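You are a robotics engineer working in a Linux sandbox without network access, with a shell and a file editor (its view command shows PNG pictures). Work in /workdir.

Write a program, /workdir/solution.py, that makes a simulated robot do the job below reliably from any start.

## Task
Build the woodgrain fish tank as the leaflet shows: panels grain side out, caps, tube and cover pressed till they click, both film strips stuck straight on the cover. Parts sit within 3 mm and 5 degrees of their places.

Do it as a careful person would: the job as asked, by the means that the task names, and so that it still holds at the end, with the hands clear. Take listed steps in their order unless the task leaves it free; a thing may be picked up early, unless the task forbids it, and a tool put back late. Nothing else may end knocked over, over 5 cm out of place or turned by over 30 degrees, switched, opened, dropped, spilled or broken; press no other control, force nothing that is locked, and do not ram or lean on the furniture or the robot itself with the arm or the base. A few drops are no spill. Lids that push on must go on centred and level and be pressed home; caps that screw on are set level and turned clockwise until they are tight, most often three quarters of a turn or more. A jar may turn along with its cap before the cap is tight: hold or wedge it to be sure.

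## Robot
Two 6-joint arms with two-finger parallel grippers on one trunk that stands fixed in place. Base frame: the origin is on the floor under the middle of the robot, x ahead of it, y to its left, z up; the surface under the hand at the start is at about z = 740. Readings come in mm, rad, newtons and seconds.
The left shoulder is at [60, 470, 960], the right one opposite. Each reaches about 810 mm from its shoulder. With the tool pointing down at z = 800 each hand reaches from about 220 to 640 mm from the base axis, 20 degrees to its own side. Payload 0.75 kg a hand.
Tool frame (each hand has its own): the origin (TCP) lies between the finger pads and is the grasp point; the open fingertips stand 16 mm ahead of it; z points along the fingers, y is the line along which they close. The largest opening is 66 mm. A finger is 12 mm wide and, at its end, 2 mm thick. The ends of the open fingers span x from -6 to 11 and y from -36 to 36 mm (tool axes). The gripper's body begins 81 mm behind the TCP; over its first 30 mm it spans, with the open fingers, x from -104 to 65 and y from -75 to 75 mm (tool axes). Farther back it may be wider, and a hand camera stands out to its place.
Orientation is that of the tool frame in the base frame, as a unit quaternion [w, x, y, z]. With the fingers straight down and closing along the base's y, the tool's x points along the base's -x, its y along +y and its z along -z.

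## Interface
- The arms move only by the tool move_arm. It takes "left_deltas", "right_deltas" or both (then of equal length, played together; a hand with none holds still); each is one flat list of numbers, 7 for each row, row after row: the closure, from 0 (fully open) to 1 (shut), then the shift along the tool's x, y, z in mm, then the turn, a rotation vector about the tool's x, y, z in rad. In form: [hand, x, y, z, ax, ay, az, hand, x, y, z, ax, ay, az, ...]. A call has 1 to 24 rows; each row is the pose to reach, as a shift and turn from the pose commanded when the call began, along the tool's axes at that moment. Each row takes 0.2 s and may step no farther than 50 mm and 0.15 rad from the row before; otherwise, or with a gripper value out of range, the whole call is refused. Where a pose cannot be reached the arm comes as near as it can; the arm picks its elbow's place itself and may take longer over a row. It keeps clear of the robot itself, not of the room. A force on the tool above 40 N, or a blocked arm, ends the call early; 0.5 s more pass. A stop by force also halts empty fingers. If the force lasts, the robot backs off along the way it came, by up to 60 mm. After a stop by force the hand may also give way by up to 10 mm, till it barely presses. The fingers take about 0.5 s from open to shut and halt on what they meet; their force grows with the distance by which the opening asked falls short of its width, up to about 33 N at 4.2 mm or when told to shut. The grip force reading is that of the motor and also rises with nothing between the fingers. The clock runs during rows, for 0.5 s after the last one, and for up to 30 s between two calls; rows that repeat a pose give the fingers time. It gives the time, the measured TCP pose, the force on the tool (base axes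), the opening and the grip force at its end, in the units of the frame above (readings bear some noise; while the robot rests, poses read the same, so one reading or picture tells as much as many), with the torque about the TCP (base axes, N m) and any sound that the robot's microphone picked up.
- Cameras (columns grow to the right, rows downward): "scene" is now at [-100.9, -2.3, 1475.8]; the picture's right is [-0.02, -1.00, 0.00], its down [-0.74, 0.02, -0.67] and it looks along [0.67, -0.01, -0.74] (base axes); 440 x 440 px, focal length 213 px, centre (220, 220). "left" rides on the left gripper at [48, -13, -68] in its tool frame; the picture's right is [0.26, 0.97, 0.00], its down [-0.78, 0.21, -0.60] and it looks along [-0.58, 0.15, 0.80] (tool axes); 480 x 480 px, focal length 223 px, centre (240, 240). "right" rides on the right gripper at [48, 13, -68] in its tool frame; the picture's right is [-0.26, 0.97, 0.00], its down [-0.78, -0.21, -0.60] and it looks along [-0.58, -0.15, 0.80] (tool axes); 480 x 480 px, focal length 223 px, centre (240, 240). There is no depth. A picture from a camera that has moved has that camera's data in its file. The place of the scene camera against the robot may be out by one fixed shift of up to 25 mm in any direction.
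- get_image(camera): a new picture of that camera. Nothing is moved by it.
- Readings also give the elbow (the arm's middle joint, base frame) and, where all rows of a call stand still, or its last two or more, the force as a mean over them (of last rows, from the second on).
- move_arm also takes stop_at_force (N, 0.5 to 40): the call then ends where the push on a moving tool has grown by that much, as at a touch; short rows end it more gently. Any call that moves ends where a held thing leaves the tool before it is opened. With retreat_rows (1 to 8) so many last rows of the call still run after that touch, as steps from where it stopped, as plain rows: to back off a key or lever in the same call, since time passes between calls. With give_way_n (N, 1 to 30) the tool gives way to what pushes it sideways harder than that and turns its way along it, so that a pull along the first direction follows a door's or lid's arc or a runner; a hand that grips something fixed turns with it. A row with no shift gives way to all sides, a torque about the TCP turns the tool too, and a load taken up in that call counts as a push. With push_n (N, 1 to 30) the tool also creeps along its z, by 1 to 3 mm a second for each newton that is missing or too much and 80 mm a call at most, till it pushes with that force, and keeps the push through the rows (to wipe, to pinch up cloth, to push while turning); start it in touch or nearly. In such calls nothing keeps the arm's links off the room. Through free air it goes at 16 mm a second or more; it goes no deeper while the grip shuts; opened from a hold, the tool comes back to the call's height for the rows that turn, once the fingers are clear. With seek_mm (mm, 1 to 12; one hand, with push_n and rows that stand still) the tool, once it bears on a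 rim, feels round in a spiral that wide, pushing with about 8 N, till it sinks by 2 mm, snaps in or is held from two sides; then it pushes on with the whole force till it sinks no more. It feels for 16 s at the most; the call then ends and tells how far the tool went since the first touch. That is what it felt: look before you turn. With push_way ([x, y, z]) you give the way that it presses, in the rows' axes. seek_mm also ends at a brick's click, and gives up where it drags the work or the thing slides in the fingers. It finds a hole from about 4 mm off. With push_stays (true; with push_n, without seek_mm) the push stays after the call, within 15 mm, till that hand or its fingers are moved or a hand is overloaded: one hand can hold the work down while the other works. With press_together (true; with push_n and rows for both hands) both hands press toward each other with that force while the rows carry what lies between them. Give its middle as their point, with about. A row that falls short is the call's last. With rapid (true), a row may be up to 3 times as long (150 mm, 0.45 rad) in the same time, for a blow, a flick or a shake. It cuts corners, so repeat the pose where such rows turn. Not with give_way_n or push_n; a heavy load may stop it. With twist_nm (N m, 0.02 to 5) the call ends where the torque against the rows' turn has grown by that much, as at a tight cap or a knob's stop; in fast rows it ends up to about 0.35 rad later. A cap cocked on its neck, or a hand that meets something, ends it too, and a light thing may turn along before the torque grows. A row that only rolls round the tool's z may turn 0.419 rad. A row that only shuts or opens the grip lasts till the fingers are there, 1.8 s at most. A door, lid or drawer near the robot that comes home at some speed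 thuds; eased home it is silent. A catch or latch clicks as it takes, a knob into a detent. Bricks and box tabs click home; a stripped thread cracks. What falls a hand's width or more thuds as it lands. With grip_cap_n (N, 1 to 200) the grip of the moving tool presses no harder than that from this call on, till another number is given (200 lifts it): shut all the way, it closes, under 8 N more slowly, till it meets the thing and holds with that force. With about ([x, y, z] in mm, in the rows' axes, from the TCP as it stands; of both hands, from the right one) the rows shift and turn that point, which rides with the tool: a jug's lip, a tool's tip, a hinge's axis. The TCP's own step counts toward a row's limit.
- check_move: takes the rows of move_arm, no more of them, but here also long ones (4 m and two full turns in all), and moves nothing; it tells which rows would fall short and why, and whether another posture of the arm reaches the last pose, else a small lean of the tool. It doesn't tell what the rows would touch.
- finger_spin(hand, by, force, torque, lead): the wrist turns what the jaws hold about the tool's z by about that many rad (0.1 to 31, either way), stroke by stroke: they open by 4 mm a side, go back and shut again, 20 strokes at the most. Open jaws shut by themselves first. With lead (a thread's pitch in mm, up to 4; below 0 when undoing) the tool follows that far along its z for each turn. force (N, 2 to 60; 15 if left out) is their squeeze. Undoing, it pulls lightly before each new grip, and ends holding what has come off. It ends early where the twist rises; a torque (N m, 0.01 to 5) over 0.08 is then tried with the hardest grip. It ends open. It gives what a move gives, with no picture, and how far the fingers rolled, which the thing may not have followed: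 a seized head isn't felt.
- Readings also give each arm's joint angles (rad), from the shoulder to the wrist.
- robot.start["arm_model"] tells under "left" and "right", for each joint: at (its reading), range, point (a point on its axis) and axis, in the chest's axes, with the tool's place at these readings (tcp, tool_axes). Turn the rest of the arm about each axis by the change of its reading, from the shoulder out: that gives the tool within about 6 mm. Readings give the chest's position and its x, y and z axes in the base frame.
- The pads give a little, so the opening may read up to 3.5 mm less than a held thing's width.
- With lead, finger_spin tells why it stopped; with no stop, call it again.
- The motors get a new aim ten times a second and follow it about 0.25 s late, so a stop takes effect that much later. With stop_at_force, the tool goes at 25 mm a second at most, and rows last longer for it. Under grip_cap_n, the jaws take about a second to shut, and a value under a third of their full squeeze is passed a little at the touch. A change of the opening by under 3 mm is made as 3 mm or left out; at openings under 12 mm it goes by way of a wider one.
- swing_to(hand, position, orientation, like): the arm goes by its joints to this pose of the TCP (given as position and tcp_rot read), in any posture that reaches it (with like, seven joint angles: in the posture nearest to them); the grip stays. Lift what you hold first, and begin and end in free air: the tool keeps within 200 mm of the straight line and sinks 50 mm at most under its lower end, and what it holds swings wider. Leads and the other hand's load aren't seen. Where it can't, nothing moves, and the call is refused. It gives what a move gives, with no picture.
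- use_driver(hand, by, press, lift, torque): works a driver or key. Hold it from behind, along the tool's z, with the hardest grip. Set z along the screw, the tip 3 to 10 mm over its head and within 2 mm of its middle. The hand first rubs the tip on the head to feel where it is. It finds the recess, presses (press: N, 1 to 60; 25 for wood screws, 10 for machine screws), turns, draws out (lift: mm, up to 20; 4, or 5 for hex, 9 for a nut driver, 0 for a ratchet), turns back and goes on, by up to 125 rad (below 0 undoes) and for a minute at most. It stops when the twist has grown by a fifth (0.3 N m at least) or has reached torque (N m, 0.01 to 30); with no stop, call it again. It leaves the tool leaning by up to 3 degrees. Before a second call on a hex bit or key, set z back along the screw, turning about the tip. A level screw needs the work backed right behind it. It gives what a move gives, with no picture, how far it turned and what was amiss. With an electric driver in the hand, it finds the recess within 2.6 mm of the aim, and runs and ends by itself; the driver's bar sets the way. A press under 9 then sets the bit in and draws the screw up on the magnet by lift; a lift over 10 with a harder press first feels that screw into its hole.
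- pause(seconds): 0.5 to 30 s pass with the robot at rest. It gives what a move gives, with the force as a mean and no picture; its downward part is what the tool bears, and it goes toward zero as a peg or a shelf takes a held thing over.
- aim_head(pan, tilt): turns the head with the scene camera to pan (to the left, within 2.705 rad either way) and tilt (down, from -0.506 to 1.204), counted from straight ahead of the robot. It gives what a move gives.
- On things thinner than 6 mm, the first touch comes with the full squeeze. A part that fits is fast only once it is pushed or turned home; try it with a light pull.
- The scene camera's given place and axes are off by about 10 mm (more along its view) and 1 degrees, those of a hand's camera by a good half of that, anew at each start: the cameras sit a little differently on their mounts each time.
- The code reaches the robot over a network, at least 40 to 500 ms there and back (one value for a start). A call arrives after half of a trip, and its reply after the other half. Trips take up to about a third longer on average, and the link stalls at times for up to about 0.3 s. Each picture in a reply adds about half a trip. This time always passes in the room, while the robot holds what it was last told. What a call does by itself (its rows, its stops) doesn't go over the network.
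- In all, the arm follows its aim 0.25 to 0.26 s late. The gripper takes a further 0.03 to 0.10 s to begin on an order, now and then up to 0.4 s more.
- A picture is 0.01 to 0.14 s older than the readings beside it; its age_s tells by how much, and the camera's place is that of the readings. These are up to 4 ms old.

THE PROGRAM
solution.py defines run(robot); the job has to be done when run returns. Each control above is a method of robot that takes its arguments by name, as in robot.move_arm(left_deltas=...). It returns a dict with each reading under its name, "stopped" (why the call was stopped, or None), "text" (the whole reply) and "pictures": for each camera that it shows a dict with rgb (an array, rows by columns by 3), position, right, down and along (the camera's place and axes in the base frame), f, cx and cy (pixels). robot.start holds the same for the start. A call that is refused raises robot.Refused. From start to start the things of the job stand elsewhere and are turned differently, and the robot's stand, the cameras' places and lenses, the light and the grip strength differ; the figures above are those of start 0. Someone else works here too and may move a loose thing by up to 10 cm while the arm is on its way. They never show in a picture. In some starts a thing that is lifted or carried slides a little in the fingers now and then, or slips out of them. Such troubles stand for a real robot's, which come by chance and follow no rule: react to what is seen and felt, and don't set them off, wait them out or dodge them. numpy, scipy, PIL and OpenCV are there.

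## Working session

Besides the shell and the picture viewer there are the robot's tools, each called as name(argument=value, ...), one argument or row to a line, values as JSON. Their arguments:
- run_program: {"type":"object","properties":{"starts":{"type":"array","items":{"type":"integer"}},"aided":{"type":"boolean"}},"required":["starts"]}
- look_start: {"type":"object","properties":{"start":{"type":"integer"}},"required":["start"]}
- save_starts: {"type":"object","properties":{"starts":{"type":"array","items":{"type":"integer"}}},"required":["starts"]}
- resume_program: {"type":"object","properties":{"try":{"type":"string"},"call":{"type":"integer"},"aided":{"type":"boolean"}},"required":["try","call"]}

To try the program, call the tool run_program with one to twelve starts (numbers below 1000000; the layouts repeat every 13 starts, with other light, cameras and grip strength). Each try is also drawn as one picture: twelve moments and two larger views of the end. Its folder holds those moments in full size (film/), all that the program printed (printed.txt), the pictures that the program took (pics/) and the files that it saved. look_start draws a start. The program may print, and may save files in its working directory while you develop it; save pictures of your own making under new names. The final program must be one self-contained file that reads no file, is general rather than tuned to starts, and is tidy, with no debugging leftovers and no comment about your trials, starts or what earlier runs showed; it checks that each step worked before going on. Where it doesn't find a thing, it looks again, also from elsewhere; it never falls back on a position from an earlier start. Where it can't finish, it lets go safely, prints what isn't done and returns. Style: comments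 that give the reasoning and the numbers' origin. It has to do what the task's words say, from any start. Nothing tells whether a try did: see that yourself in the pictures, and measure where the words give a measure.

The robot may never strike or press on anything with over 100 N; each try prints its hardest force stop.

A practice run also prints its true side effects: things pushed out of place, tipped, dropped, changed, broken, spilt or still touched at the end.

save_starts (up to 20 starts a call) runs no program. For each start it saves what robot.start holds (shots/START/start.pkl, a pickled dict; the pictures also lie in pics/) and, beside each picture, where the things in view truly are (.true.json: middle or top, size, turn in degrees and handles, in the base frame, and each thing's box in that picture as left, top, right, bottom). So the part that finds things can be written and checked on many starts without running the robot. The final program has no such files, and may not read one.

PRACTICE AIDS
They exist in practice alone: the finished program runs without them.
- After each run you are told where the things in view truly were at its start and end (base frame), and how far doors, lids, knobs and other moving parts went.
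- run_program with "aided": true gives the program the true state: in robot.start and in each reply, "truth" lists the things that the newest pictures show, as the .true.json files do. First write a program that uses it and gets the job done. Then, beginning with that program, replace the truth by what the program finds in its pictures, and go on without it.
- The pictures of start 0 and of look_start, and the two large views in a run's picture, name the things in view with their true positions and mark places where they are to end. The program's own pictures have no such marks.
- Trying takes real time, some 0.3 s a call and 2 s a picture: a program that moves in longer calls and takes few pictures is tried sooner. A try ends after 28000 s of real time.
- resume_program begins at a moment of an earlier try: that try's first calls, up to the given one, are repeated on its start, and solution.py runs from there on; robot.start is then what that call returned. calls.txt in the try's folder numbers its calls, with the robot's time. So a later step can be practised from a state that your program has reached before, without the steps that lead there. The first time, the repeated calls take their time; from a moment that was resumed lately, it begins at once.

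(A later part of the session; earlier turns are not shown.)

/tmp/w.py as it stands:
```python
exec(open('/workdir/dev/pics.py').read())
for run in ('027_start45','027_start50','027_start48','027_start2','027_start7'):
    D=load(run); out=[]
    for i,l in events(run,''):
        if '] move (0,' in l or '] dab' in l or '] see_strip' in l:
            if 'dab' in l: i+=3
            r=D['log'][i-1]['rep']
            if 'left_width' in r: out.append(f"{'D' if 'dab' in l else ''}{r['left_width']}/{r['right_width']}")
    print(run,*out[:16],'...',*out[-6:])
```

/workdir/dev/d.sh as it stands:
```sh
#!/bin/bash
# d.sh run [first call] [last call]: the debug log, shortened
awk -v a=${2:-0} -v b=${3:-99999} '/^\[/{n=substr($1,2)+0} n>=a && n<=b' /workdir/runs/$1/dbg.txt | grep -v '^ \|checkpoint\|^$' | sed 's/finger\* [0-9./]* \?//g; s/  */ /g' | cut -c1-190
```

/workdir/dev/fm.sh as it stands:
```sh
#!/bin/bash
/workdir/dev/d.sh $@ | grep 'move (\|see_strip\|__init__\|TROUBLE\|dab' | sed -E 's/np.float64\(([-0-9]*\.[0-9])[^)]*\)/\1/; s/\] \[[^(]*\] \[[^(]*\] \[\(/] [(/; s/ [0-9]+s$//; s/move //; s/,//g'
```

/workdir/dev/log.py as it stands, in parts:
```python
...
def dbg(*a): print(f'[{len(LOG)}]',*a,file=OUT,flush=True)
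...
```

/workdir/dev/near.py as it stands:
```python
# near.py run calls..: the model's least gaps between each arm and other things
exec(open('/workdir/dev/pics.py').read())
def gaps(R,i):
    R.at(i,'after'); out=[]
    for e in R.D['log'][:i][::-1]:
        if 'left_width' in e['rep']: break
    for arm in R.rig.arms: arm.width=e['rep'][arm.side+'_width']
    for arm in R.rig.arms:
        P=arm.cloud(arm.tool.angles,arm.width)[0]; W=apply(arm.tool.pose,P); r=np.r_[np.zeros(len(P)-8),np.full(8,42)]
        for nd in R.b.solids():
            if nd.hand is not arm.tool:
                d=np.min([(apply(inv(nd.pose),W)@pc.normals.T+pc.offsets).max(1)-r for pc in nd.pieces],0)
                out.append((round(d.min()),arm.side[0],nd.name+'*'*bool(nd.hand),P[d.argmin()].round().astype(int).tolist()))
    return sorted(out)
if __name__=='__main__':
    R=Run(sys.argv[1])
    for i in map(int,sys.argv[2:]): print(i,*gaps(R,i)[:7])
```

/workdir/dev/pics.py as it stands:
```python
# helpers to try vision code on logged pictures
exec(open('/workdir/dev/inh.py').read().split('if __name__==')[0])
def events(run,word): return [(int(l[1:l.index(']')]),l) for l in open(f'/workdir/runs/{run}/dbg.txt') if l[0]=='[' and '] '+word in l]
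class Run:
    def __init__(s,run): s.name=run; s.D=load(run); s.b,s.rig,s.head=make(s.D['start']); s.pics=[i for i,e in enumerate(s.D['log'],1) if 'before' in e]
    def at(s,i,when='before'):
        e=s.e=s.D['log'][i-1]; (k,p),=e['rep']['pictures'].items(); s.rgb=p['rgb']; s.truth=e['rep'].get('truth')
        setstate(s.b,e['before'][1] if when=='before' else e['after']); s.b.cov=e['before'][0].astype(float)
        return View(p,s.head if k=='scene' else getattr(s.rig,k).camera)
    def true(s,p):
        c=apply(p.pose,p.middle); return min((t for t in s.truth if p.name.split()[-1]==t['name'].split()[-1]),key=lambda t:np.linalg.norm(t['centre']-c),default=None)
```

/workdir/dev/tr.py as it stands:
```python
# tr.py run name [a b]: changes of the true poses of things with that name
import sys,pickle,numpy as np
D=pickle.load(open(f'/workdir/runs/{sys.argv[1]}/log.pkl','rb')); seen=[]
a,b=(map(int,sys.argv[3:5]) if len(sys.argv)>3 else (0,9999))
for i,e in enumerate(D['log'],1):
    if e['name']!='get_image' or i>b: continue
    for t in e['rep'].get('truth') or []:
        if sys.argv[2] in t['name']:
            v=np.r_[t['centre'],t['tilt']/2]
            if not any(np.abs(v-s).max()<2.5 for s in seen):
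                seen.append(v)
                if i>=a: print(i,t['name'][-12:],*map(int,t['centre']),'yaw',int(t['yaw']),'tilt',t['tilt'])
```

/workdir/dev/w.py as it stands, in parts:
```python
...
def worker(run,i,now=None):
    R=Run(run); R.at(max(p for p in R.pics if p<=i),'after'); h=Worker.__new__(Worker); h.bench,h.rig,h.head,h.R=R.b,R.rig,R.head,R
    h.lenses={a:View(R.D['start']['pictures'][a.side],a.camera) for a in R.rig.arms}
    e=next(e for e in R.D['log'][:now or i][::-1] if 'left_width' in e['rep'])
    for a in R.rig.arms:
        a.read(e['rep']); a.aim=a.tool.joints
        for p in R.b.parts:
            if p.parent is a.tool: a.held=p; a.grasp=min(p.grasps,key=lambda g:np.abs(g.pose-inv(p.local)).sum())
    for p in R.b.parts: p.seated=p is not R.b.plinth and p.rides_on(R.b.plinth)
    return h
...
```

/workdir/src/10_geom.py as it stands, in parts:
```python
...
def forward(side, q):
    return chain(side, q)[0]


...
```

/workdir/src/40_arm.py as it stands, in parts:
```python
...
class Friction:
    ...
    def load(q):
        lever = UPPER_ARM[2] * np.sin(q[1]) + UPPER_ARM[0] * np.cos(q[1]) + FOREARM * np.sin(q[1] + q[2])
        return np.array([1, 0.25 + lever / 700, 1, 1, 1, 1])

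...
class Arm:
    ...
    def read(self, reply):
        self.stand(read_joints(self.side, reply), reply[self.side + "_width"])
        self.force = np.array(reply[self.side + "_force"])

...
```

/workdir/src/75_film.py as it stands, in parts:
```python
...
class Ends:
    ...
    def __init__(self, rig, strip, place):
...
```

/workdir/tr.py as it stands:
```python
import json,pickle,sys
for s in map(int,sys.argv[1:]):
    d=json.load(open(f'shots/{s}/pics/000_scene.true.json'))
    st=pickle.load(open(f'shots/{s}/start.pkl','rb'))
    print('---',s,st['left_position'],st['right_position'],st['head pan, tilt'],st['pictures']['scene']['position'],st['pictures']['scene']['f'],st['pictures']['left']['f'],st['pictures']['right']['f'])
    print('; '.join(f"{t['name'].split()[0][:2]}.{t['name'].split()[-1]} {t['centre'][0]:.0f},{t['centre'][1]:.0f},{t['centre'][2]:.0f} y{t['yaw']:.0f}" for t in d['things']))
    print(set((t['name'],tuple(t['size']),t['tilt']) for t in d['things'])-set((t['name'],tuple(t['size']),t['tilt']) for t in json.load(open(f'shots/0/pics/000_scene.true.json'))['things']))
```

```bash
cd /workdir && dev/d.sh 032_start55 288 306 | grep push | cut -c1-80;  dev/d.sh 032_start55 397 405 | grep push | cut -c1-80; cat dev/ph.py; python3 dev/ph.py 032
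```

```text
[298] push 3 tip [ 576. -109.3 823.1] force [-0.2 0.3 4.2] 
[299] push 8 tip [ 575.6 -109.7 822.9] force [ 3.7 2.6 10. ] 
[300] push 12 tip [ 575.3 -110. 822.5] force [ 5.9 3.7 13.2] 
[301] push 16 tip [ 574.4 -110.6 822.6] force [-1.6 -1.3 14. ] 
[302] push 20 tip [ 574. -111. 822.5] force [ 1.7 1.4 17.2] 2s
[303] push 24 tip [ 573.9 -111.3 822.3] force [ 7.3 4.1 19.6] 
[304] push 0.15 tip [ 574.3 -110.7 823. ] force [2.3 1.6 4. ] 
[397] push 3 tip [ 575. -110.8 823.5] force [ 5.9 3.4 11.3] 
[398] push 8 tip [ 574.1 -111.2 823. ] force [ 6.4 4.3 14.3] 
[399] push 12 tip [ 574.5 -111.5 822. ] force [ 5.8 2.7 12.9] 
[400] push 16 tip [ 574.8 -111.9 821.7] force [ 3.8 1.9 16.6] 2s
[401] push 20 tip [ 574.4 -112.2 822. ] force [10.3 6.9 19.3] 
[402] push 24 tip [ 574.1 -112.4 822. ] force [13.1 8.5 20.7] 2s
[403] push 28 tip [ 574.1 -112.5 821.8] force [ 5.4 3.9 22.8] 
[404] push 32 tip [ 574.1 -112.6 821.2] force [14. 8.3 23.2] 
[405] push 0.15 tip [ 574.5 -111.7 821.3] force [3.7 3. 4. ] 
# every press_home: result, true pose of the part before and after
exec(open('/workdir/dev/pics.py').read())
import glob,os,re
for run in [os.path.basename(f) for a in sys.argv[1:] for f in sorted(glob.glob(f'/workdir/runs/{a}*'))]:
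    R=Run(run); E=events(run,''); 
    for k,(i,l) in enumerate(E):
        if '] press_home' not in l: continue
        j=next(j for j,m in E[k:] if 'push 0.15' in m or 'TROUBLE' in m); ok=any('snap' in m for n,m in E[k:] if n<=j)
        P=[m for n,m in E[k:] if n<j and '] push' in m]
        def tru(n):
            R.at(n,'after'); p=min((p for p in R.b.caps),key=lambda p:np.linalg.norm(p.pose[:3,3]-tip)); t=R.true(p); h=R.true(R.b.plinth)
            d=turn(2,-(h['yaw']+90)*DEG)[:3,:3]@np.subtract(t['centre'],h['centre'])
            return f"{np.abs(d)-[67.5,107.5,30]} t{t['tilt']}"
        if not P: continue
        tip=np.array(re.findall(r'-?\d+\.?\d*',P[0])[2:5],float)
        print(run[-7:],i,'ok ' if ok else 'BAD',P[-1].split()[2],tru(max(n for n in R.pics if n<j)),'->',tru(min(n for n in R.pics if n>j)))
start55 288 BAD 24 [-0.5  0.5  1. ] t0 -> [-0.5  0.5  1. ] t0
start55 333 BAD 16 [-1.5  0.5  1. ] t0 -> [-0.5  0.5  1. ] t0
start55 388 ok  32 [ 0.4 -0.7  1. ] t0 -> [-0.6 -0.7  0. ] t0
start55 407 BAD 8 [-0.6 -0.7  0. ] t0 -> [-0.6 -0.7  0. ] t0
start55 461 BAD 8 [ 0.8 -2.4  8. ] t7 -> [ 1.3 -3.4  9. ] t7
start56 203 ok  20 [ 0.5 -0.5  1. ] t0 -> [ 0.5 -0.5  0. ] t0
start56 248 ok  20 [-0.5  0.5  1. ] t0 -> [-1.5  0.5  0. ] t0
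start56 293 BAD 36 [-0.5  0.5  1. ] t0 -> [-0.5  0.5  1. ] t0
start57 269 ok  16 [-1.2 -0.1  1. ] t0 -> [-0.2  0.9  0. ] t0
start57 411 ok  16 [-1.6  0.4  1. ] t0 -> [-0.6  0.3  0. ] t0
start58 290 ok  24 [ 0.7 -1.3  1. ] t0 -> [ 0.6 -0.3  0. ] t0
start58 334 BAD 28 [-0.2 -0.1  1. ] t0 -> [-0.2 -0.1  1. ] t0
start58 379 BAD 16 [-0.2 -0.1  1. ] t0 -> [-0.2 -0.1  1. ] t0
start58 421 ok  16 [-0.2 -0.1  1. ] t0 -> [-0.2 -0.1  0. ] t0
start58 496 BAD 36 [-0.6  0.3  1. ] t0 -> [-0.6  0.3  1. ] t0
start58 546 ok  20 [-0.6  0.3  1. ] t0 -> [-0.6  0.3  0. ] t0
start59 261 ok  24 [-0.4  0.7  1. ] t0 -> [-0.4  0.7  0. ] t0
start60 208 ok  20 [0.4 0.3 1. ] t0 -> [ 0.4 -0.7  0. ] t0
start60 316 BAD 36 [0.4 0.3 1. ] t0 -> [ 0.4 -0.7  1. ] t0
start60 365 ok  24 [0.4 0.3 1. ] t0 -> [ 0.4 -0.7  0. ] t0
start63 208 ok  20 [ 0.2 -0.9  1. ] t0 -> [ 0.2 -0.9  0. ] t0
start63 278 ok  20 [-0.   0.2  1. ] t0 -> [-0.1  1.2  0. ] t0
start65 214 ok  20 [-0.4  0.7  1. ] t0 -> [-0.4  0.7  0. ] t0
start65 260 ok  32 [-0.6 -0.7  1. ] t0 -> [-1.6  0.4  0. ] t0
start65 316 ok  12 [-0.5  0.5  1. ] t0 -> [-0.5  0.5  0. ] t0
start66 210 ok  20 [-1.5  0.5  1. ] t0 -> [-0.5  0.5  0. ] t0
start66 282 ok  16 [ 0.5 -0.5  1. ] t0 -> [ 0.5 -0.5  0. ] t0
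```

```bash
cd /workdir && dev/d.sh 032_start63 505 562 | grep -v "look" | sed 's/np.float64//; s/\([0-9]\.[0-9]\)[0-9]*/\1/g' | uniq | cut -c1-190 | head -60
```

```text
[505] move (0, (7.0), -1) [-0.5 -1. 0.9 3.3 -0.1 -1.6] [ 1.3 -0.9 5.1] [-2.9 -2.7 -1. ] [(483, 44, 909, 10), (364, 52, 772, 0)] 4s
[507] see_strip 0.0 [-2.3 -0. 0. 0. 0. 1.6] 3s
[508] move (0, -9, 24) [-0.4 0.3 26.6 -2.6 -0.2 0. ] [-0.7 0.8 -0.2] [-0.1 0.3 -0.8] [(479, 32, 916, 17), (364, 52, 772, 0)] 7s
[511] move (0, -1, 30) [-0.9 -0.5 29.4 -0.8 0. -1. ] [ 1.6 -1.1 -1.2] [1.2 0.1 0.1] [(480, 40, 919, 20), (364, 52, 772, 0)] 4s
[512] move (0, (0.7), 14) [-0.6 -0.3 12.7 0.8 0.1 -0.9] [ 4.9 -1.3 -0.4] [-0.2 0.5 -0.2] [(481, 39, 912, 11), (364, 52, 772, 0)] 5s
[513] move (0, (2.2), 10) [ 0.1 -0.8 11.5 0.1 -0.1 -0.2] [ 3.7 -0.3 -0.2] [ 1.6 -0.3 1.1] [(481, 40, 912, 11), (364, 52, 772, 0)] 4s
[515] see_strip 0.0 [-0.8 -0.6 10.8 -0.3 -0.5 1.2] 3s
[516] move (0, (3.3), 7) [-1. -0.5 5.9 0.5 -0. -0.9] [ 0. -0.3 -0.6] [-2.8 -2.2 -1.8] [(481, 42, 909, 11), (364, 52, 772, 0)] 4s
[517] move (0, (5.1), 4.5) [ 0.5 -0.3 5.9 -0.9 -0.2 -0.1] [ 2. -0.1 0.5] [-1.4 -0.4 -0.1] [(482, 43, 910, 11), (364, 52, 772, 0)] 3s
[518] move (0, (6.2), 2.5) [-0. -1. 3.2 1.1 0.1 -0.4] [-1.5 -0.4 0.9] [-3.6 -2.1 -2. ] [(481, 44, 909, 11), (364, 52, 772, 0)] 4s
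[519] move (0, (8.0), -1) [ 1.1 -1.1 4. 1.1 -0.5 0.2] [ 0.6 -1.7 2.7] [ 3.8 3. -0.6] [(482, 44, 909, 10), (364, 52, 772, 0)] 6s
[521] see_strip 0.1 [-3.7 -0.1 -0.1 0. 0. 1. ] 4s
[522] move (0, -9, 24) [ 0.4 0.4 25.4 -1.2 -0.1 0.4] [ 1.7 -1.1 -1. ] [4.4 3. 0.9] [(480, 32, 917, 17), (364, 52, 772, 0)] 8s
[525] move (0, -1, 30) [-0.6 -0.5 30.6 0.6 -0.1 -0.5] [ 2. -0.5 -0.3] [ 0.3 0.4 -1.7] [(479, 41, 920, 22), (364, 52, 772, 0)] 3s
[526] move (0, (0.6), 14) [ 0.4 0.3 13.3 -0.1 0. -0.3] [ 3.1 -1. -0.1] [ 5.4 2.4 -0.4] [(481, 40, 912, 11), (364, 52, 772, 0)] 6s
[527] move (0, (1.7), 10) [ 0.6 0. 10.7 -0. -0.1 -0.6] [ 4.5 -2.1 -0.3] [-1.3 -1.3 -0.4] [(483, 40, 913, 11), (364, 52, 772, 0)] 4s
[529] see_strip 0.0 [ 1. 0.1 9.3 0.1 -0.8 -0.2] 4s
[530] move (0, (3.4), 7) [ 0.2 0.1 7.3 0.4 0. -0.5] [ 1.3 -0.3 0.3] [ 0. 1.5 -0.2] [(482, 41, 911, 11), (364, 52, 772, 0)] 6s
[531] move (0, (5.2), 4.5) [-0.8 -1.3 4.1 1.3 0.1 0. ] [ 0.3 -0.2 -0.6] [-2.7 -1.3 -1. ] [(480, 42, 908, 11), (364, 52, 772, 0)] 4s
[532] move (0, (7.3), 2.5) [ 0.7 0.1 6.2 -0.6 -0.5 0.8] [ 1.8 -0.7 1. ] [ 1.8 1.5 -0.4] [(481, 45, 909, 12), (364, 52, 772, 0)] 5s
[533] move (0, (7.8), -1) [ 0.5 -0.6 1.9 3.2 -0.1 -0.3] [-1.2 0.8 3.6] [-1.4 -0.8 -1.5] [(482, 46, 908, 13), (364, 52, 772, 0)] 6s
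[535] see_strip 0.1 [-4.6 -0. -0.2 -0. 0.1 3. ] 4s
[536] move (0, -9, 24) [ 0.3 1.1 25. -0.6 -0.1 0.1] [ 0.7 -0.1 0.1] [-0.6 -0.3 -0.5] [(481, 32, 917, 15), (364, 52, 772, 0)] 9s
[539] move (0, -1, 30) [-1.1 0.4 27.9 0.5 0.2 -0.2] [-0.9 -0.5 0. ] [ 0.9 -0.1 -0.5] [(479, 41, 918, 21), (364, 52, 772, 0)] 4s
[540] move (0, (0.5), 14) [ 0. 0. 13. 0.2 0.2 0.5] [-2. 0.5 -1.3] [-1.7 -1.5 -0.9] [(481, 40, 911, 12), (364, 52, 772, 0)] 5s
[541] move (0, (2.3), 10) [-0.2 0.1 9.2 -0.3 0.1 0.6] [-4.1 1.3 -2. ] [-1.2 -0.8 -0.2] [(480, 42, 909, 12), (364, 52, 772, 0)] 4s
[543] see_strip 0.0 [-4.5 0.1 8.1 -0.6 0.5 1.2] 3s
[544] move (0, (3.9), 7) [ 0.6 -0.2 6.8 -0.7 -0.2 0.2] [ 0.8 -0.2 -1.2] [ 1.8 1.5 -0.4] [(481, 42, 909, 11), (364, 52, 772, 0)] 5s
[545] move (0, (4.8), 4.5) [ 0.1 -0.4 4. 0.3 -0. -0.6] [ 3.9 -0.3 0.8] [-1.4 -0.4 -0.2] [(482, 43, 909, 11), (364, 52, 772, 0)] 4s
[546] move (0, (7.1), 2.5) [ 1.5 -0.6 5.5 0.3 -0.3 0.1] [ 1.5 -1.3 0.9] [-2.6 -0.8 -1.2] [(483, 44, 910, 11), (364, 52, 772, 0)] 4s
[547] move (0, (8.1), -1) [ 1. -1.3 1.8 3.2 -0. -0.8] [ 0.9 -0.7 3.1] [-3.2 -0.4 -1.4] [(482, 45, 909, 10), (364, 52, 772, 0)] 5s
[549] see_strip 0.1 [-2.4 0. -0.2 -0. -0. 1.7] 3s
[549] TROUBLE the film strip has slipped out
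[549] take_back
[552] move (0, -6, 55) [ 2.6 -0. 55.1 0.9 0.2 -2. ] [-0.2 0.6 0.2] [-1.7 -1.2 -1.3] [(328, 74, 802, 38), (361, 53, 772, 0)] 30s
[553] move (0, 0, 1) [ 3.9 -0.5 2.8 1.5 0. -2.5] [ 2.2 -0.1 0.5] [-0.1 0. -0.1] [(328, 74, 773, 7), (359, 54, 772, 0)] 9s
[559] search
```

```bash
cd /workdir && cat > dev/fw.py <<'EOF'
# fw.py run a b: film moves with widths and the true strips
import sys,pickle,re,numpy as np
D=pickle.load(open(f'/workdir/runs/{sys.argv[1]}/log.pkl','rb')); a,b=map(int,sys.argv[2:4])
T={}
for l in open(f'/workdir/runs/{sys.argv[1]}/dbg.txt'):
    m=re.match(r'\[(\d+)\] (move \(.*?\]|see_strip \S+|__init__.*|TROUBLE.*)',l)
    if m: T[int(m[1])]=re.sub(r' +',' ',re.sub(r'(\.\d)\d+',r'\1',m[2].replace('np.float64','')))
for i,e in enumerate(D['log'],1):
    r=e['rep']
    if a<=i<=b and (i in T): print(i,T[i],r.get('left_width',''),r.get('right_width',''),*[np.round(r[s+'_force']).astype(int) for s in ('left','right') if s+'_force' in r],*[(*map(int,t['centre']),t['tilt']) for t in r.get('truth') or [] if 'strip' in t['name']])
EOF
python3 dev/fw.py 032_start63 470 500; grep -n "__init__" runs/032_start57/dbg.txt | cut -c1-80
```

```text
477 __init__ [(0, 180), (0, 0)]  65.5 66.0 [1 0 0] [-1  0 -1] (310, 50, 772, 0) (365, 50, 772, 0)
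483 move (22, 18, -13) [ 2.8 3.4 -1.4 -2.5 -0.4 2.4] 22.2 21.8 [0 0 0] [ 2  1 -2] (310, 50, 772, 0) (365, 50, 772, 0)
486 move (22, -0.5, -20) [ 2. 1.7 -9.6 -1.4 0. 1. ] 22.2 21.8 [0 0 0] [ 1  2 -2] (310, 55, 764, 0) (365, 50, 772, 0)
487 move (22, 0, -2) [-1.3 0.1 4.8 -1. 0.2 -0.4] 22.2 21.8 [ 0 -1 -2] [ 0 -1 -1] (310, 50, 776, 0) (365, 50, 772, 0)
488 move (14, 0, -1) [-0.7 -0.1 3.6 -0.4 0.1 -0.2] 14.2 13.8 [0 0 0] [-2 -2  0] (310, 49, 777, 0) (365, 50, 772, 0)
489 move (6, 0, -1) [-0.4 0.3 0.9 0.6 0.1 -1.6] 6.5 5.5 [ 1 -1 -1] [-2 -2 -2] (310, 49, 778, 0) (365, 50, 772, 0)
490 move (0, 0, 1) [ 0.5 0. 0.9 0.5 0. -0.3] 0.0 0.0 [ 1 -2  0] [-1 -1 -1] (309, 49, 779, 0) (364, 51, 772, 0)
491 move (0, -4, 12) [ 2.1 3.3 12.5 -3.1 -0.2 0.9] 0.0 0.0 [ 0  2 -1] [2 3 0] (309, 48, 783, 0) (364, 51, 772, 0)
492 move (0, -9, 24) [-0.9 0.1 22.4 -0.5 0.1 -0.2] 0.0 0.0 [-2  0 -1] [-1 -1  0] (307, 44, 789, 0) (364, 51, 772, 0)
493 move (0, -12, 40) [ 0.8 1.7 41.2 -2.8 -0.2 1.7] 0.0 0.0 [0 0 0] [ 1  2 -1] (307, 42, 797, 20) (364, 51, 772, 0)
494 move (0, -6, 55) [-0.7 -0.3 54.5 -0.5 -0. 0.3] 0.0 0.0 [ 1 -1 -1] [-2  0  0] (307, 50, 806, 29) (364, 51, 772, 0)
496 move (0, -6, 55) [-1.5 0.8 53.1 -1.1 0.2 0.1] 0.0 0.0 [0 0 0] [ 1  1 -1] (474, 45, 930, 40) (364, 52, 772, 0)
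497 move (0, -1, 30) [-1.1 0.6 28.7 0.9 0.2 0.5] 0.0 0.0 [-1  0  1] [-3 -2 -1] (476, 42, 919, 22) (364, 52, 772, 0)
498 move (0, (0.5), 14) [-0.1 -0.1 13.8 -0.6 0.2 0.2] 0.0 0.0 [-4  0 -1] [-3 -2 -2] (478, 39, 912, 15) (364, 52, 772, 0)
499 move (0, (2.1), 10) [ 0. -0.3 10. -0.9 0. -0.2] 0.0 0.0 [-1  0 -1] [-1 -1 -1] (480, 40, 911, 11) (364, 52, 772, 0)
490:[593] __init__ [(0, 180), (-10, 0)] 
492:[593] __init__ [(0, 180), (-10, 0)] 
494:[593] __init__ [(0, 180), (-10, 0)] 
496:[593] __init__ [(0, 180), (-10, 0)] 
498:[593] __init__ [(0, 180), (-10, 0)] 
500:[593] __init__ [(0, 180), (-10, 0)] 
502:[593] __init__ [(0, 180), (-10, 0)] 
504:[593] __init__ [(0, 180), (-10, 0)] 
506:[593] __init__ [(0, 180), (-10, 0)] 
508:[593] __init__ [(0, 180), (-10, 0)] 
509:[593] __init__ [(0, 180), (-10, 0)] 
510:[593] __init__ [(0, 180), (0, 0)] 
512:[593] __init__ [(0, 180), (0, 0)] 
513:[593] __init__ [(0, 180), (-10, 0)] 
514:[593] __init__ [(0, 180), (-10, 0)] 
515:[593] __init__ [(0, 180), (-10, 0)] 
525:[617] __init__ [(0, 180), (-10, 0)] 
527:[617] __init__ [(0, 180), (-10, 0)] 
529:[617] __init__ [(0, 180), (-10, 0)] 
531:[617] __init__ [(0, 180), (-10, 0)] 
533:[617] __init__ [(0, 180), (-10, 0)] 
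535:[617] __init__ [(0, 180), (-10, 0)] 
537:[617] __init__ [(0, 180), (-10, 0)] 
539:[617] __init__ [(0, 180), (-10, 0)] 
541:[617] __init__ [(0, 180), (-10, 0)] 
542:[617] __init__ [(0, 180), (-10, 0)] 
543:[617] __init__ [(0, 180), (0, 0)] 
545:[617] __init__ [(0, 180), (0, 0)] 
546:[617] __init__ [(0, 180), (-10, 0)] 
547:[617] __init__ [(0, 180), (-10, 0)] 
548:[617] __init__ [(0, 180), (-10, 0)] 
553:[633] __init__ [(0, 180), (-10, 0)] 
665:[746] __init__ [(0, 180), (-10, 0)] 
670:[746] __init__ [(0, 180), (-10, 0)] 
674:[746] __init__ [(0, 180), (-10, 0)] 
677:[746] __init__ [(0, 180), (-10, 0)] 
679:[746] __init__ [(0, 180), (0, 0)] 
682:[746] __init__ [(0, 180), (-10, 0)] 
684:[746] __init__ [(0, 180), (0, 0)] 
685:[746] __init__ [(0, 180), (-10, 0)] 
686:[746] __init__ [(0, 180), (-10, 0)] 
687:[746] __init__ [(0, 180), (0, 0)] 
720:[829] __init__ [(0, 180), (-10, 0)] 
```

```bash
cd /workdir && python3 dev/fw.py 032_start59 430 480 | sed -n 2,16p; python3 dev/fw.py 032_start57 633 657; python3 dev/ov.py 032_start63 2 400 500- 501- 484- 485-
```

```text
448 move (22, 18, -13) [ 2.4 -0.1 -3.2 0.2 -0.4 -0.9] 22.0 21.6 [1 0 0] [-1  0  0] (310, 50, 772, 0) (365, 50, 772, 0)
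451 move (22, -0.5, -20) [ 0.1 -0.6 -10.9 -0. 0.2 -0. ] 22.0 21.6 [ 1  0 -1] [0 0 1] (310, 50, 772, 0) (365, 50, 772, 0)
452 move (22, 0, -2) [-1.4 -0.1 2.4 0.9 0.6 0.6] 22.0 21.6 [ 2  0 -2] [ 1  1 -1] (310, 50, 777, 0) (365, 50, 772, 0)
453 move (14, 0, -1) [-1.5 -0.1 3. 0.4 0. -0.1] 14.0 13.7 [-1  1 -3] [ 1  0 -1] (310, 50, 779, 0) (365, 50, 772, 0)
454 move (6, 0, -1) [-0.7 0.3 1.5 -0.1 0.1 0.4] 5.8 5.4 [0 0 1] [ 0 -1 -1] (310, 50, 780, 0) (365, 50, 772, 0)
455 move (0, 0, 1) [-0.6 0.2 1.7 -0.2 0. 0.3] 0.0 0.0 [ 0 -2  0] [0 3 0] (310, 50, 781, 0) (365, 50, 772, 0)
456 move (0, -4, 12) [-0.3 0.1 10.4 0.2 0. 0.3] 0.0 0.0 [ 0  0 -2] [-1 -1  1] (310, 50, 785, 0) (365, 50, 772, 0)
457 move (0, -9, 24) [ 0.4 -0. 23.9 0.5 -0.2 0.3] 0.0 0.0 [0 0 0] [ 0  1 -1] (311, 50, 792, 0) (365, 50, 772, 0)
458 move (0, -12, 40) [ 0.8 -0.3 39.4 0.9 -0.3 0.4] 0.0 0.0 [-1  0  0] [ 1  2 -2] (311, 50, 804, 1) (365, 50, 772, 0)
459 move (0, -6, 55) [-0.7 -0.4 54.4 -0.2 0.1 0.3] 0.0 0.0 [-1  0  1] [ 0 -1  0] (310, 50, 825, 0) (365, 50, 772, 0)
461 move (0, -6, 55) [-0.7 -0.5 51. 0.1 0.3 0.4] 0.0 0.0 [ 0  0 -1] [-1 -1 -2] (498, 28, 963, 0) (365, 50, 772, 0)
462 move (0, -1, 30) [-0.6 -1. 29.4 -0.2 -0. 0.3] 0.0 0.0 [ 0 -2 -1] [-2  0  0] (497, 28, 947, 0) (365, 50, 772, 0)
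463 move (0, (0.4), 14) [-2.8 0.2 12.8 -0.2 0.3 0.3] 0.0 0.0 [-2 -2  0] [-2  2 -1] (495, 29, 931, 0) (365, 50, 772, 0)
464 move (0, (0.4), 10) [-2.4 -0. 10. 0.4 0.1 0.4] 0.0 0.0 [ 0 -1  0] [5 4 0] (498, 29, 929, 0) (365, 50, 772, 0)
466 see_strip 0.8   (498, 29, 929, 1) (365, 50, 772, 0)
633 __init__ [(0, 180), (-10, 0)]  65.5 65.9 [0 1 1] [ 0  1 -1] (308, 100, 772, 0) (363, 100, 772, 0)
639 move (22, 18, -13) [ 1.8 1.8 -1.4 -1. -0.1 1.1] 21.8 21.4 [-1  0  0] [-1 -1  1] (308, 100, 772, 0) (363, 100, 772, 0)
642 move (22, -0.5, -20) [ 2.4 0.8 -9.3 -0.9 -0.1 0.9] 21.8 21.4 [-1  1  0] [0 0 0] (308, 104, 764, 0) (363, 100, 772, 0)
643 move (22, 0, -2) [-1.5 -1.6 -0.3 3.2 0.4 0. ] 21.8 21.4 [ 2  0 -3] [-1 -1 -3] (308, 101, 771, 0) (363, 100, 772, 0)
644 move (14, 0, -1) [-0.4 0. 2.5 1.4 -0. 0.3] 14.0 13.7 [ 0  0 -1] [ 0 -1 -1] (308, 99, 777, 0) (363, 100, 772, 0)
645 move (6, 0, -1) [ 0.6 0.3 1.9 1.1 -0. -0.2] 5.9 5.1 [-1  0  0] [ 0  0 -1] (308, 98, 778, 0) (363, 100, 772, 0)
646 move (0, 0, 1) [ 0.4 0. 1.3 0.8 0.1 -0.6] 0.0 0.0 [-1  0  0] [ 1 -1 -1] (308, 98, 779, 0) (363, 101, 772, 0)
647 move (0, -4, 12) [ 1. 0.8 11.5 0.2 -0.1 -0. ] 0.0 0.0 [0 5 0] [ 2  3 -2] (308, 97, 783, 0) (363, 100, 772, 0)
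648 move (0, -9, 24) [ 1.5 -0.6 24.5 -0.2 -0.3 1. ] 0.0 0.0 [1 0 1] [2 1 0] (308, 93, 790, 0) (363, 100, 772, 0)
649 move (0, -12, 40) [ 1.7 0.2 40.8 -0.4 -0.2 1.1] 0.0 0.0 [ 1 -1  0] [ 0  2 -1] (308, 92, 798, 23) (363, 100, 772, 0)
650 move (0, -6, 55) [-1.9 0.2 53.1 0. 0.2 -0.2] 0.0 0.0 [ 0  0 -2] [-2 -3 -2] (305, 102, 806, 26) (363, 100, 772, 0)
652 move (0, -6, 55) [-5.7 -1. 50. -0.9 0.9 1.5] 0.0 0.0 [-6  2 -1] [ 0  1 -1] (460, 72, 930, 57) (363, 100, 772, 0)
653 move (0, -1, 30) [-1.4 -0.5 27.6 1.8 0.4 0.5] 0.0 0.0 [3 1 2] [-2 -1 -2] (461, 78, 920, 41) (363, 100, 772, 0)
654 move (0, (1.3), 14) [ 0.7 0.7 13.4 0.8 0.3 -0.2] 0.0 0.0 [ 0  0 -1] [-4 -2 -2] (460, 79, 912, 27) (363, 100, 772, 0)
655 move (0, (4.4), 10) [ 1.1 0.6 12.7 -1.6 -0.3 -0.2] 0.0 0.0 [3 0 0] [2 1 0] (459, 80, 910, 25) (363, 100, 772, 0)
657 see_strip 0.0   (458, 79, 910, 25) (363, 100, 772, 0)
```

View /workdir/v/a.png

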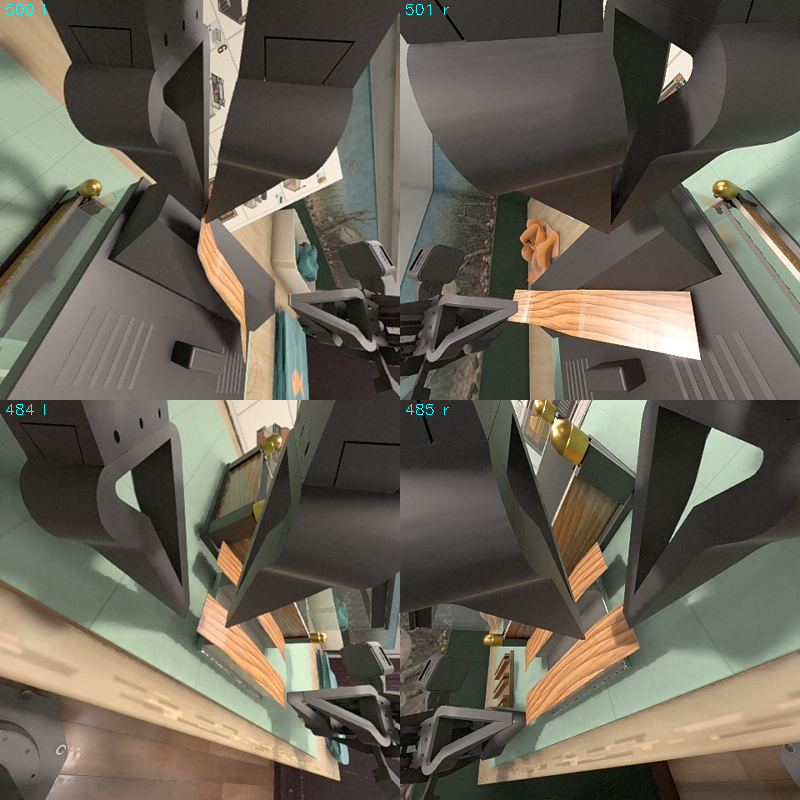

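```bash
cd /workdir && cat > /tmp/t.py <<'EOF'
exec(open('/workdir/dev/w.py').read())
np.set_printoptions(precision=2)
for run,rng in (('032_start63',range(479,495)),('032_start57',range(636,644)),('032_start59',range(445,453))):
    D=load(run)
    for i in rng:
        e=D['log'][i-1]
        if 'right' in e.get('aims',{}):
            a,q=e['aims']['right']; print(i,q,((a-q)*1000).round().astype(int),(forward('right',q)-forward('right',a))[:3,3].round(1), e['rep']['right_elbow'])
EOF
python3 /tmp/t.py; grep -h "move (22, 18, -13)" runs/029*/dbg.txt runs/032*/dbg.txt | cut -c26-58 | paste - - -
```

```text
480 [ 0.78  0.51  2.06  1.96  0.68 -0.95] [  2 -31 -10   6   2  -1] [ -4.6  -6.  -18.7] [201.1, -329.1, 1192.1]
483 [ 0.78  0.63  2.04  2.09  0.72 -1.12] [  3 -21   2   5   4  -2] [ -0.7  -3.3 -10.5] [219.0, -312.1, 1167.8]
486 [ 0.82  0.67  1.99  2.11  0.7  -1.1 ] [  1 -24   4   3   3  -6] [ -1.4  -2.6 -11.8] [218.8, -298.9, 1158.0]
487 [ 0.82  0.62  2.02  2.07  0.68 -1.06] [  1 -23 -11   2   2   2] [ -4.8  -5.7 -14.7] [212.2, -307.9, 1171.1]
488 [ 0.81  0.62  2.03  2.06  0.68 -1.06] [  3 -23 -10   9   1  -3] [ -4.4  -6.3 -14.5] [213.2, -308.1, 1169.0]
489 [ 0.81  0.63  2.03  2.07  0.69 -1.07] [  2 -24  -8  15   1 -11] [ -5.6  -5.9 -14.9] [215.0, -306.9, 1168.2]
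490 [ 0.81  0.63  2.03  2.08  0.69 -1.09] [  2 -25  -6   5   2   0] [ -3.8  -5.4 -14.5] [216.1, -307.9, 1168.0]
491 [ 0.81  0.6   2.01  2.05  0.67 -1.04] [  1 -22   6   9   5  -6] [ -0.7  -1.6 -10.5] [209.9, -312.0, 1174.9]
492 [ 0.82  0.57  2.02  2.02  0.65 -0.99] [  1 -24 -12   1   2   3] [ -4.4  -5.9 -15.6] [204.0, -315.0, 1180.9]
493 [ 0.83  0.53  2.    1.95  0.63 -0.91] [  2 -23   6  15   2 -10] [ -0.6  -1.6 -11. ] [197.0, -321.0, 1189.0]
494 [ 0.82  0.48  2.03  1.91  0.63 -0.86] [  1 -23  -8   6   3  -3] [ -3.   -4.5 -14.5] [190.0, -331.0, 1200.2]
636 [ 0.98  0.55  1.99  2.29  0.49 -1.15] [ -8   2 -10 -24   7  35] [-2.8 -1.4 -2.3] [175.0, -295.9, 1184.1]
639 [ 0.97  0.67  1.97  2.4   0.57 -1.26] [  0   6  -1 -18   5  24] [2.6 0.1 2.9] [190.9, -277.9, 1158.8]
642 [ 0.99  0.71  1.9   2.41  0.55 -1.25] [  4   5  -1 -16  -2  25] [ 3.7 -0.3  3.2] [192.0, -268.0, 1148.1]
643 [ 1.    0.68  1.92  2.37  0.51 -1.21] [ -1 -12  -6 -23   8  31] [ 0.  -3.8 -8.5] [187.1, -273.1, 1156.1]
445 [ 0.77  0.51  2.06  1.93  0.7  -0.85] [ -1 -18  -4   2   5   0] [ -2.7  -2.6 -10.9] [201.9, -333.0, 1193.0]
448 [ 0.76  0.64  2.04  2.05  0.75 -1.02] [  0 -19  -3   1  -1   2] [-3.2 -2.7 -9.8] [222.8, -312.9, 1166.1]
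451 [ 0.8   0.68  1.99  2.07  0.73 -1.  ] [ -2 -18  -5  -1   1  -1] [ -3.9  -3.1 -10.4] [222.9, -302.1, 1157.0]
452 [ 0.8   0.63  2.    2.03  0.71 -0.94] [ -1 -31  -5  -7  -1   2] [ -4.3  -3.9 -16. ] [216.9, -308.0, 1166.0]
[ 1.6  1.1 -5.3 -0.3  0.1  1.1] [	[-1.5 -0.7 -3.8  0.5  0.3  1.7] [	[-0.9 -0.6 -4.2 -0.2  0.1  0.1] [
[ 1.8 -0.9 -4.4 -0.2 -0.3 -0.2] [	[ 2.3  0.1 -4.6  0.4 -0.2 -1. ] [	[ 0.4  0.3 -4.  -0.1 -0.   0.3] [
[-0.3  0.3 -3.8  0.   0.1  0.4] [	[ 0.7  0.9 -4.3  0.2 -0.1 -1. ] [	[ 2.8  0.3 -2.8  0.4 -0.4 -1.7] [
[ 1.2  0.4 -2.6 -0.2 -0.1  0.6] [	[ 1.8  1.2 -5.1  0.2  0.  -0.1] [	[-0.5 -0.8 -3.2 -1.1  0.1  0.2] [
[ 1.6  0.6 -2.7  0.1 -0.2 -0.6] [	[ 0.2 -0.7 -3.9  0.1  0.  -0. ] [	[ 1.8  1.8 -1.4 -1.  -0.1  1.1] [
[ 1.7  1.6 -3.   1.  -0.5 -3.8] [	[ 2.4 -0.1 -3.2  0.2 -0.4 -0.9] [	[ 0.8 -0.2 -3.7  0.1 -0.1  0.1] [
[ 0.8 -2.  -4.   0.8 -0.3 -1. ] [	[ 1.6 -2.  -3.9  0.9 -0.2  0.5] [	[ 2.8  3.4 -1.4 -2.5 -0.4  2.4] [
[ 2.   1.2 -2.7 -0.6 -0.4  0.9] [	[ 0.6  2.  -3.4 -1.1 -0.1  0.3] [	[-1.1 -0.2 -4.8  0.2  0.3 -0. ] [
[ 2.6  0.7 -2.  -0.5 -0.4  0.3] [	[ 2.   0.7 -3.  -0.5 -0.1 -0.4] [	
```

```bash
cd /workdir && dev/d.sh 032_start57 283 400 | grep -v "push\|look\|plan_route cap $" | uniq | cut -c1-180 | awk '!s[$0]++' | head -50; python3 dev/tr.py 032_start57 cap 283 400; grep -h "move (0, np.*, -1)" runs/029*/dbg.txt runs/032*/dbg.txt | sed 's/.*float64(\(-\?[0-9]*\..\).*/\1/' | tr '\n' ' '
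```

```text
[287] inspect cap right
[296] find cap True [ 179. -229. -2. 11. 89. -11.] 
[296] plan_route cap right 1.6 at [-14. -5. 4.] dir [0.9 0.3 0.4] to [ 319. -105. 757.] + right 0.8 at [-15. 0. 10.] dir [ 0.9 0. -0.4] to [384. -78. 798.] 41s
[296] pick cap right
[303] >> stopped in row 2 (right hand): the held thing left the tool; the commanded pose is now the measured one | 
[304] clasp False width 21.1 off [ 180.9 -234.6 12.2 -157.5 25.8 -35.1] 4s
[305] TROUBLE missed the cap
[305] plan_route cap right 1.6 at [-14. -5. 4.] dir [0.9 0.3 0.4] to [ 319. -105. 757.] + right 0.8 at [-15. 0. 10.] dir [ 0.9 0. -0.4] to [384. -78. 798.] 38s
[305] pick cap right
[314] clasp False width 21.1 off [ 180.2 -232.4 12.2 -157.5 26.2 -35.2] 3s
[315] TROUBLE missed the cap
[315] plan_route cap right 1.6 at [-14. -5. 4.] dir [0.9 0.3 0.4] to [ 319. -105. 757.] + right 0.8 at [-15. 0. 10.] dir [ 0.9 0. -0.4] to [384. -78. 798.] 39s
[315] pick cap right
[323] clasp False width 21.1 off [ 179.6 -227.9 12.2 -157.5 26. -35.2] 3s
[324] TROUBLE missed the cap
[324] plan_route cap right 1.6 at [-14. -5. 4.] dir [0.9 0.3 0.4] to [ 319. -105. 757.] + right 0.8 at [-15. 0. 10.] dir [ 0.9 0. -0.4] to [384. -78. 798.] 38s
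[324] pick cap right
[326] inspect cap right
[332] find cap True [ 180. -213. -1. 12. 89. -12.] 
[332] plan_route cap right 1.8 at [-14. -5. 4.] dir [0.9 0.3 0.4] to [ 319. -105. 757.] + right 0.8 at [-15. 0. 10.] dir [ 0.9 0. -0.4] to [383. -78. 798.] 39s
[332] pick cap right
[338] clasp False width 20.7 off [ 182. -219. 12.7 -157.4 27.8 -35.6] 4s
[339] TROUBLE missed the cap
[339] plan_route cap right 1.8 at [-14. -5. 4.] dir [0.9 0.3 0.4] to [ 319. -105. 757.] + right 0.8 at [-15. 0. 10.] dir [ 0.9 0. -0.4] to [383. -78. 798.] 37s
[339] pick cap right
[347] clasp True width 11.3 off [-2.3 0. 0.3 0. -0.3 -0. ] 
[349] plan_route cap right 0.5 at [-15. -5. 6.] dir [0.9 0.3 0.4] to [ 319. -105. 757.] + right 1.1 at [-14. 0. 12.] dir [ 0.9 0. -0.5] to [383. -78. 798.] 35s
[349] set_down right
[360] search
[372] find cover True [ -28. -300. -2. -0. 0. -0.] 
[372] plan_route cap right 0.8 at [-15. 0. 10.] dir [ 0.9 0. -0.4] to [384. -78. 798.] 
[372] pick cap right
[380] clasp True width 13.7 off [ 0.3 0. -0.6 0. -0.1 0. ] 
[382] plan_route cap right 2.3 at [-14. 0. 10.] dir [ 0.9 -0. -0.4] to [384. -78. 798.] 
[382] insert right
[393] height 8.6 at [ 2.8 -0.4 8.6 0.1 -0.5 -0.4] +-1.0 
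[395] height 8.7 at [ 2.1 -1.4 8.7 -0.3 -0.3 -0.3] +-1.1 
[397] height 8.7 at [ 1.7 -2.2 8.6 -0.4 -0.3 -0.4] +-1.1 
[399] height 8.5 at [ 0.6 -2.7 8.5 -0.5 -0.2 -0.6] +-1.1 
317 corner cap 632 -124 748 yaw 76 tilt 90
326 corner cap 634 -115 748 yaw -105 tilt 90
349 corner cap 636 -113 795 yaw -115 tilt 95
353 corner cap 326 -100 804 yaw -8 tilt 95
360 corner cap 328 -99 757 yaw 2 tilt 90
382 corner cap 326 -101 797 yaw -1 tilt 90
385 corner cap 394 -81 858 yaw 14 tilt 2
390 corner cap 392 -85 825 yaw 13 tilt 1
393 corner cap 392 -82 815 yaw 14 tilt 2
0.6 0.5 0.3 0.0 0.4 0.6 0.7 1.4 2.1 1.8 0.1 -0.0 0.1 0.3 0.8 0.5 1.2 -0.5 0.0 12.7 11.7 13.7 12.1 -0.5 -0.0 -0.2 0.7 0.1 7.0 8.0 7.8 8.1 0.4 0.4 0.9 0.2 0.1 0.2 0.2 
```

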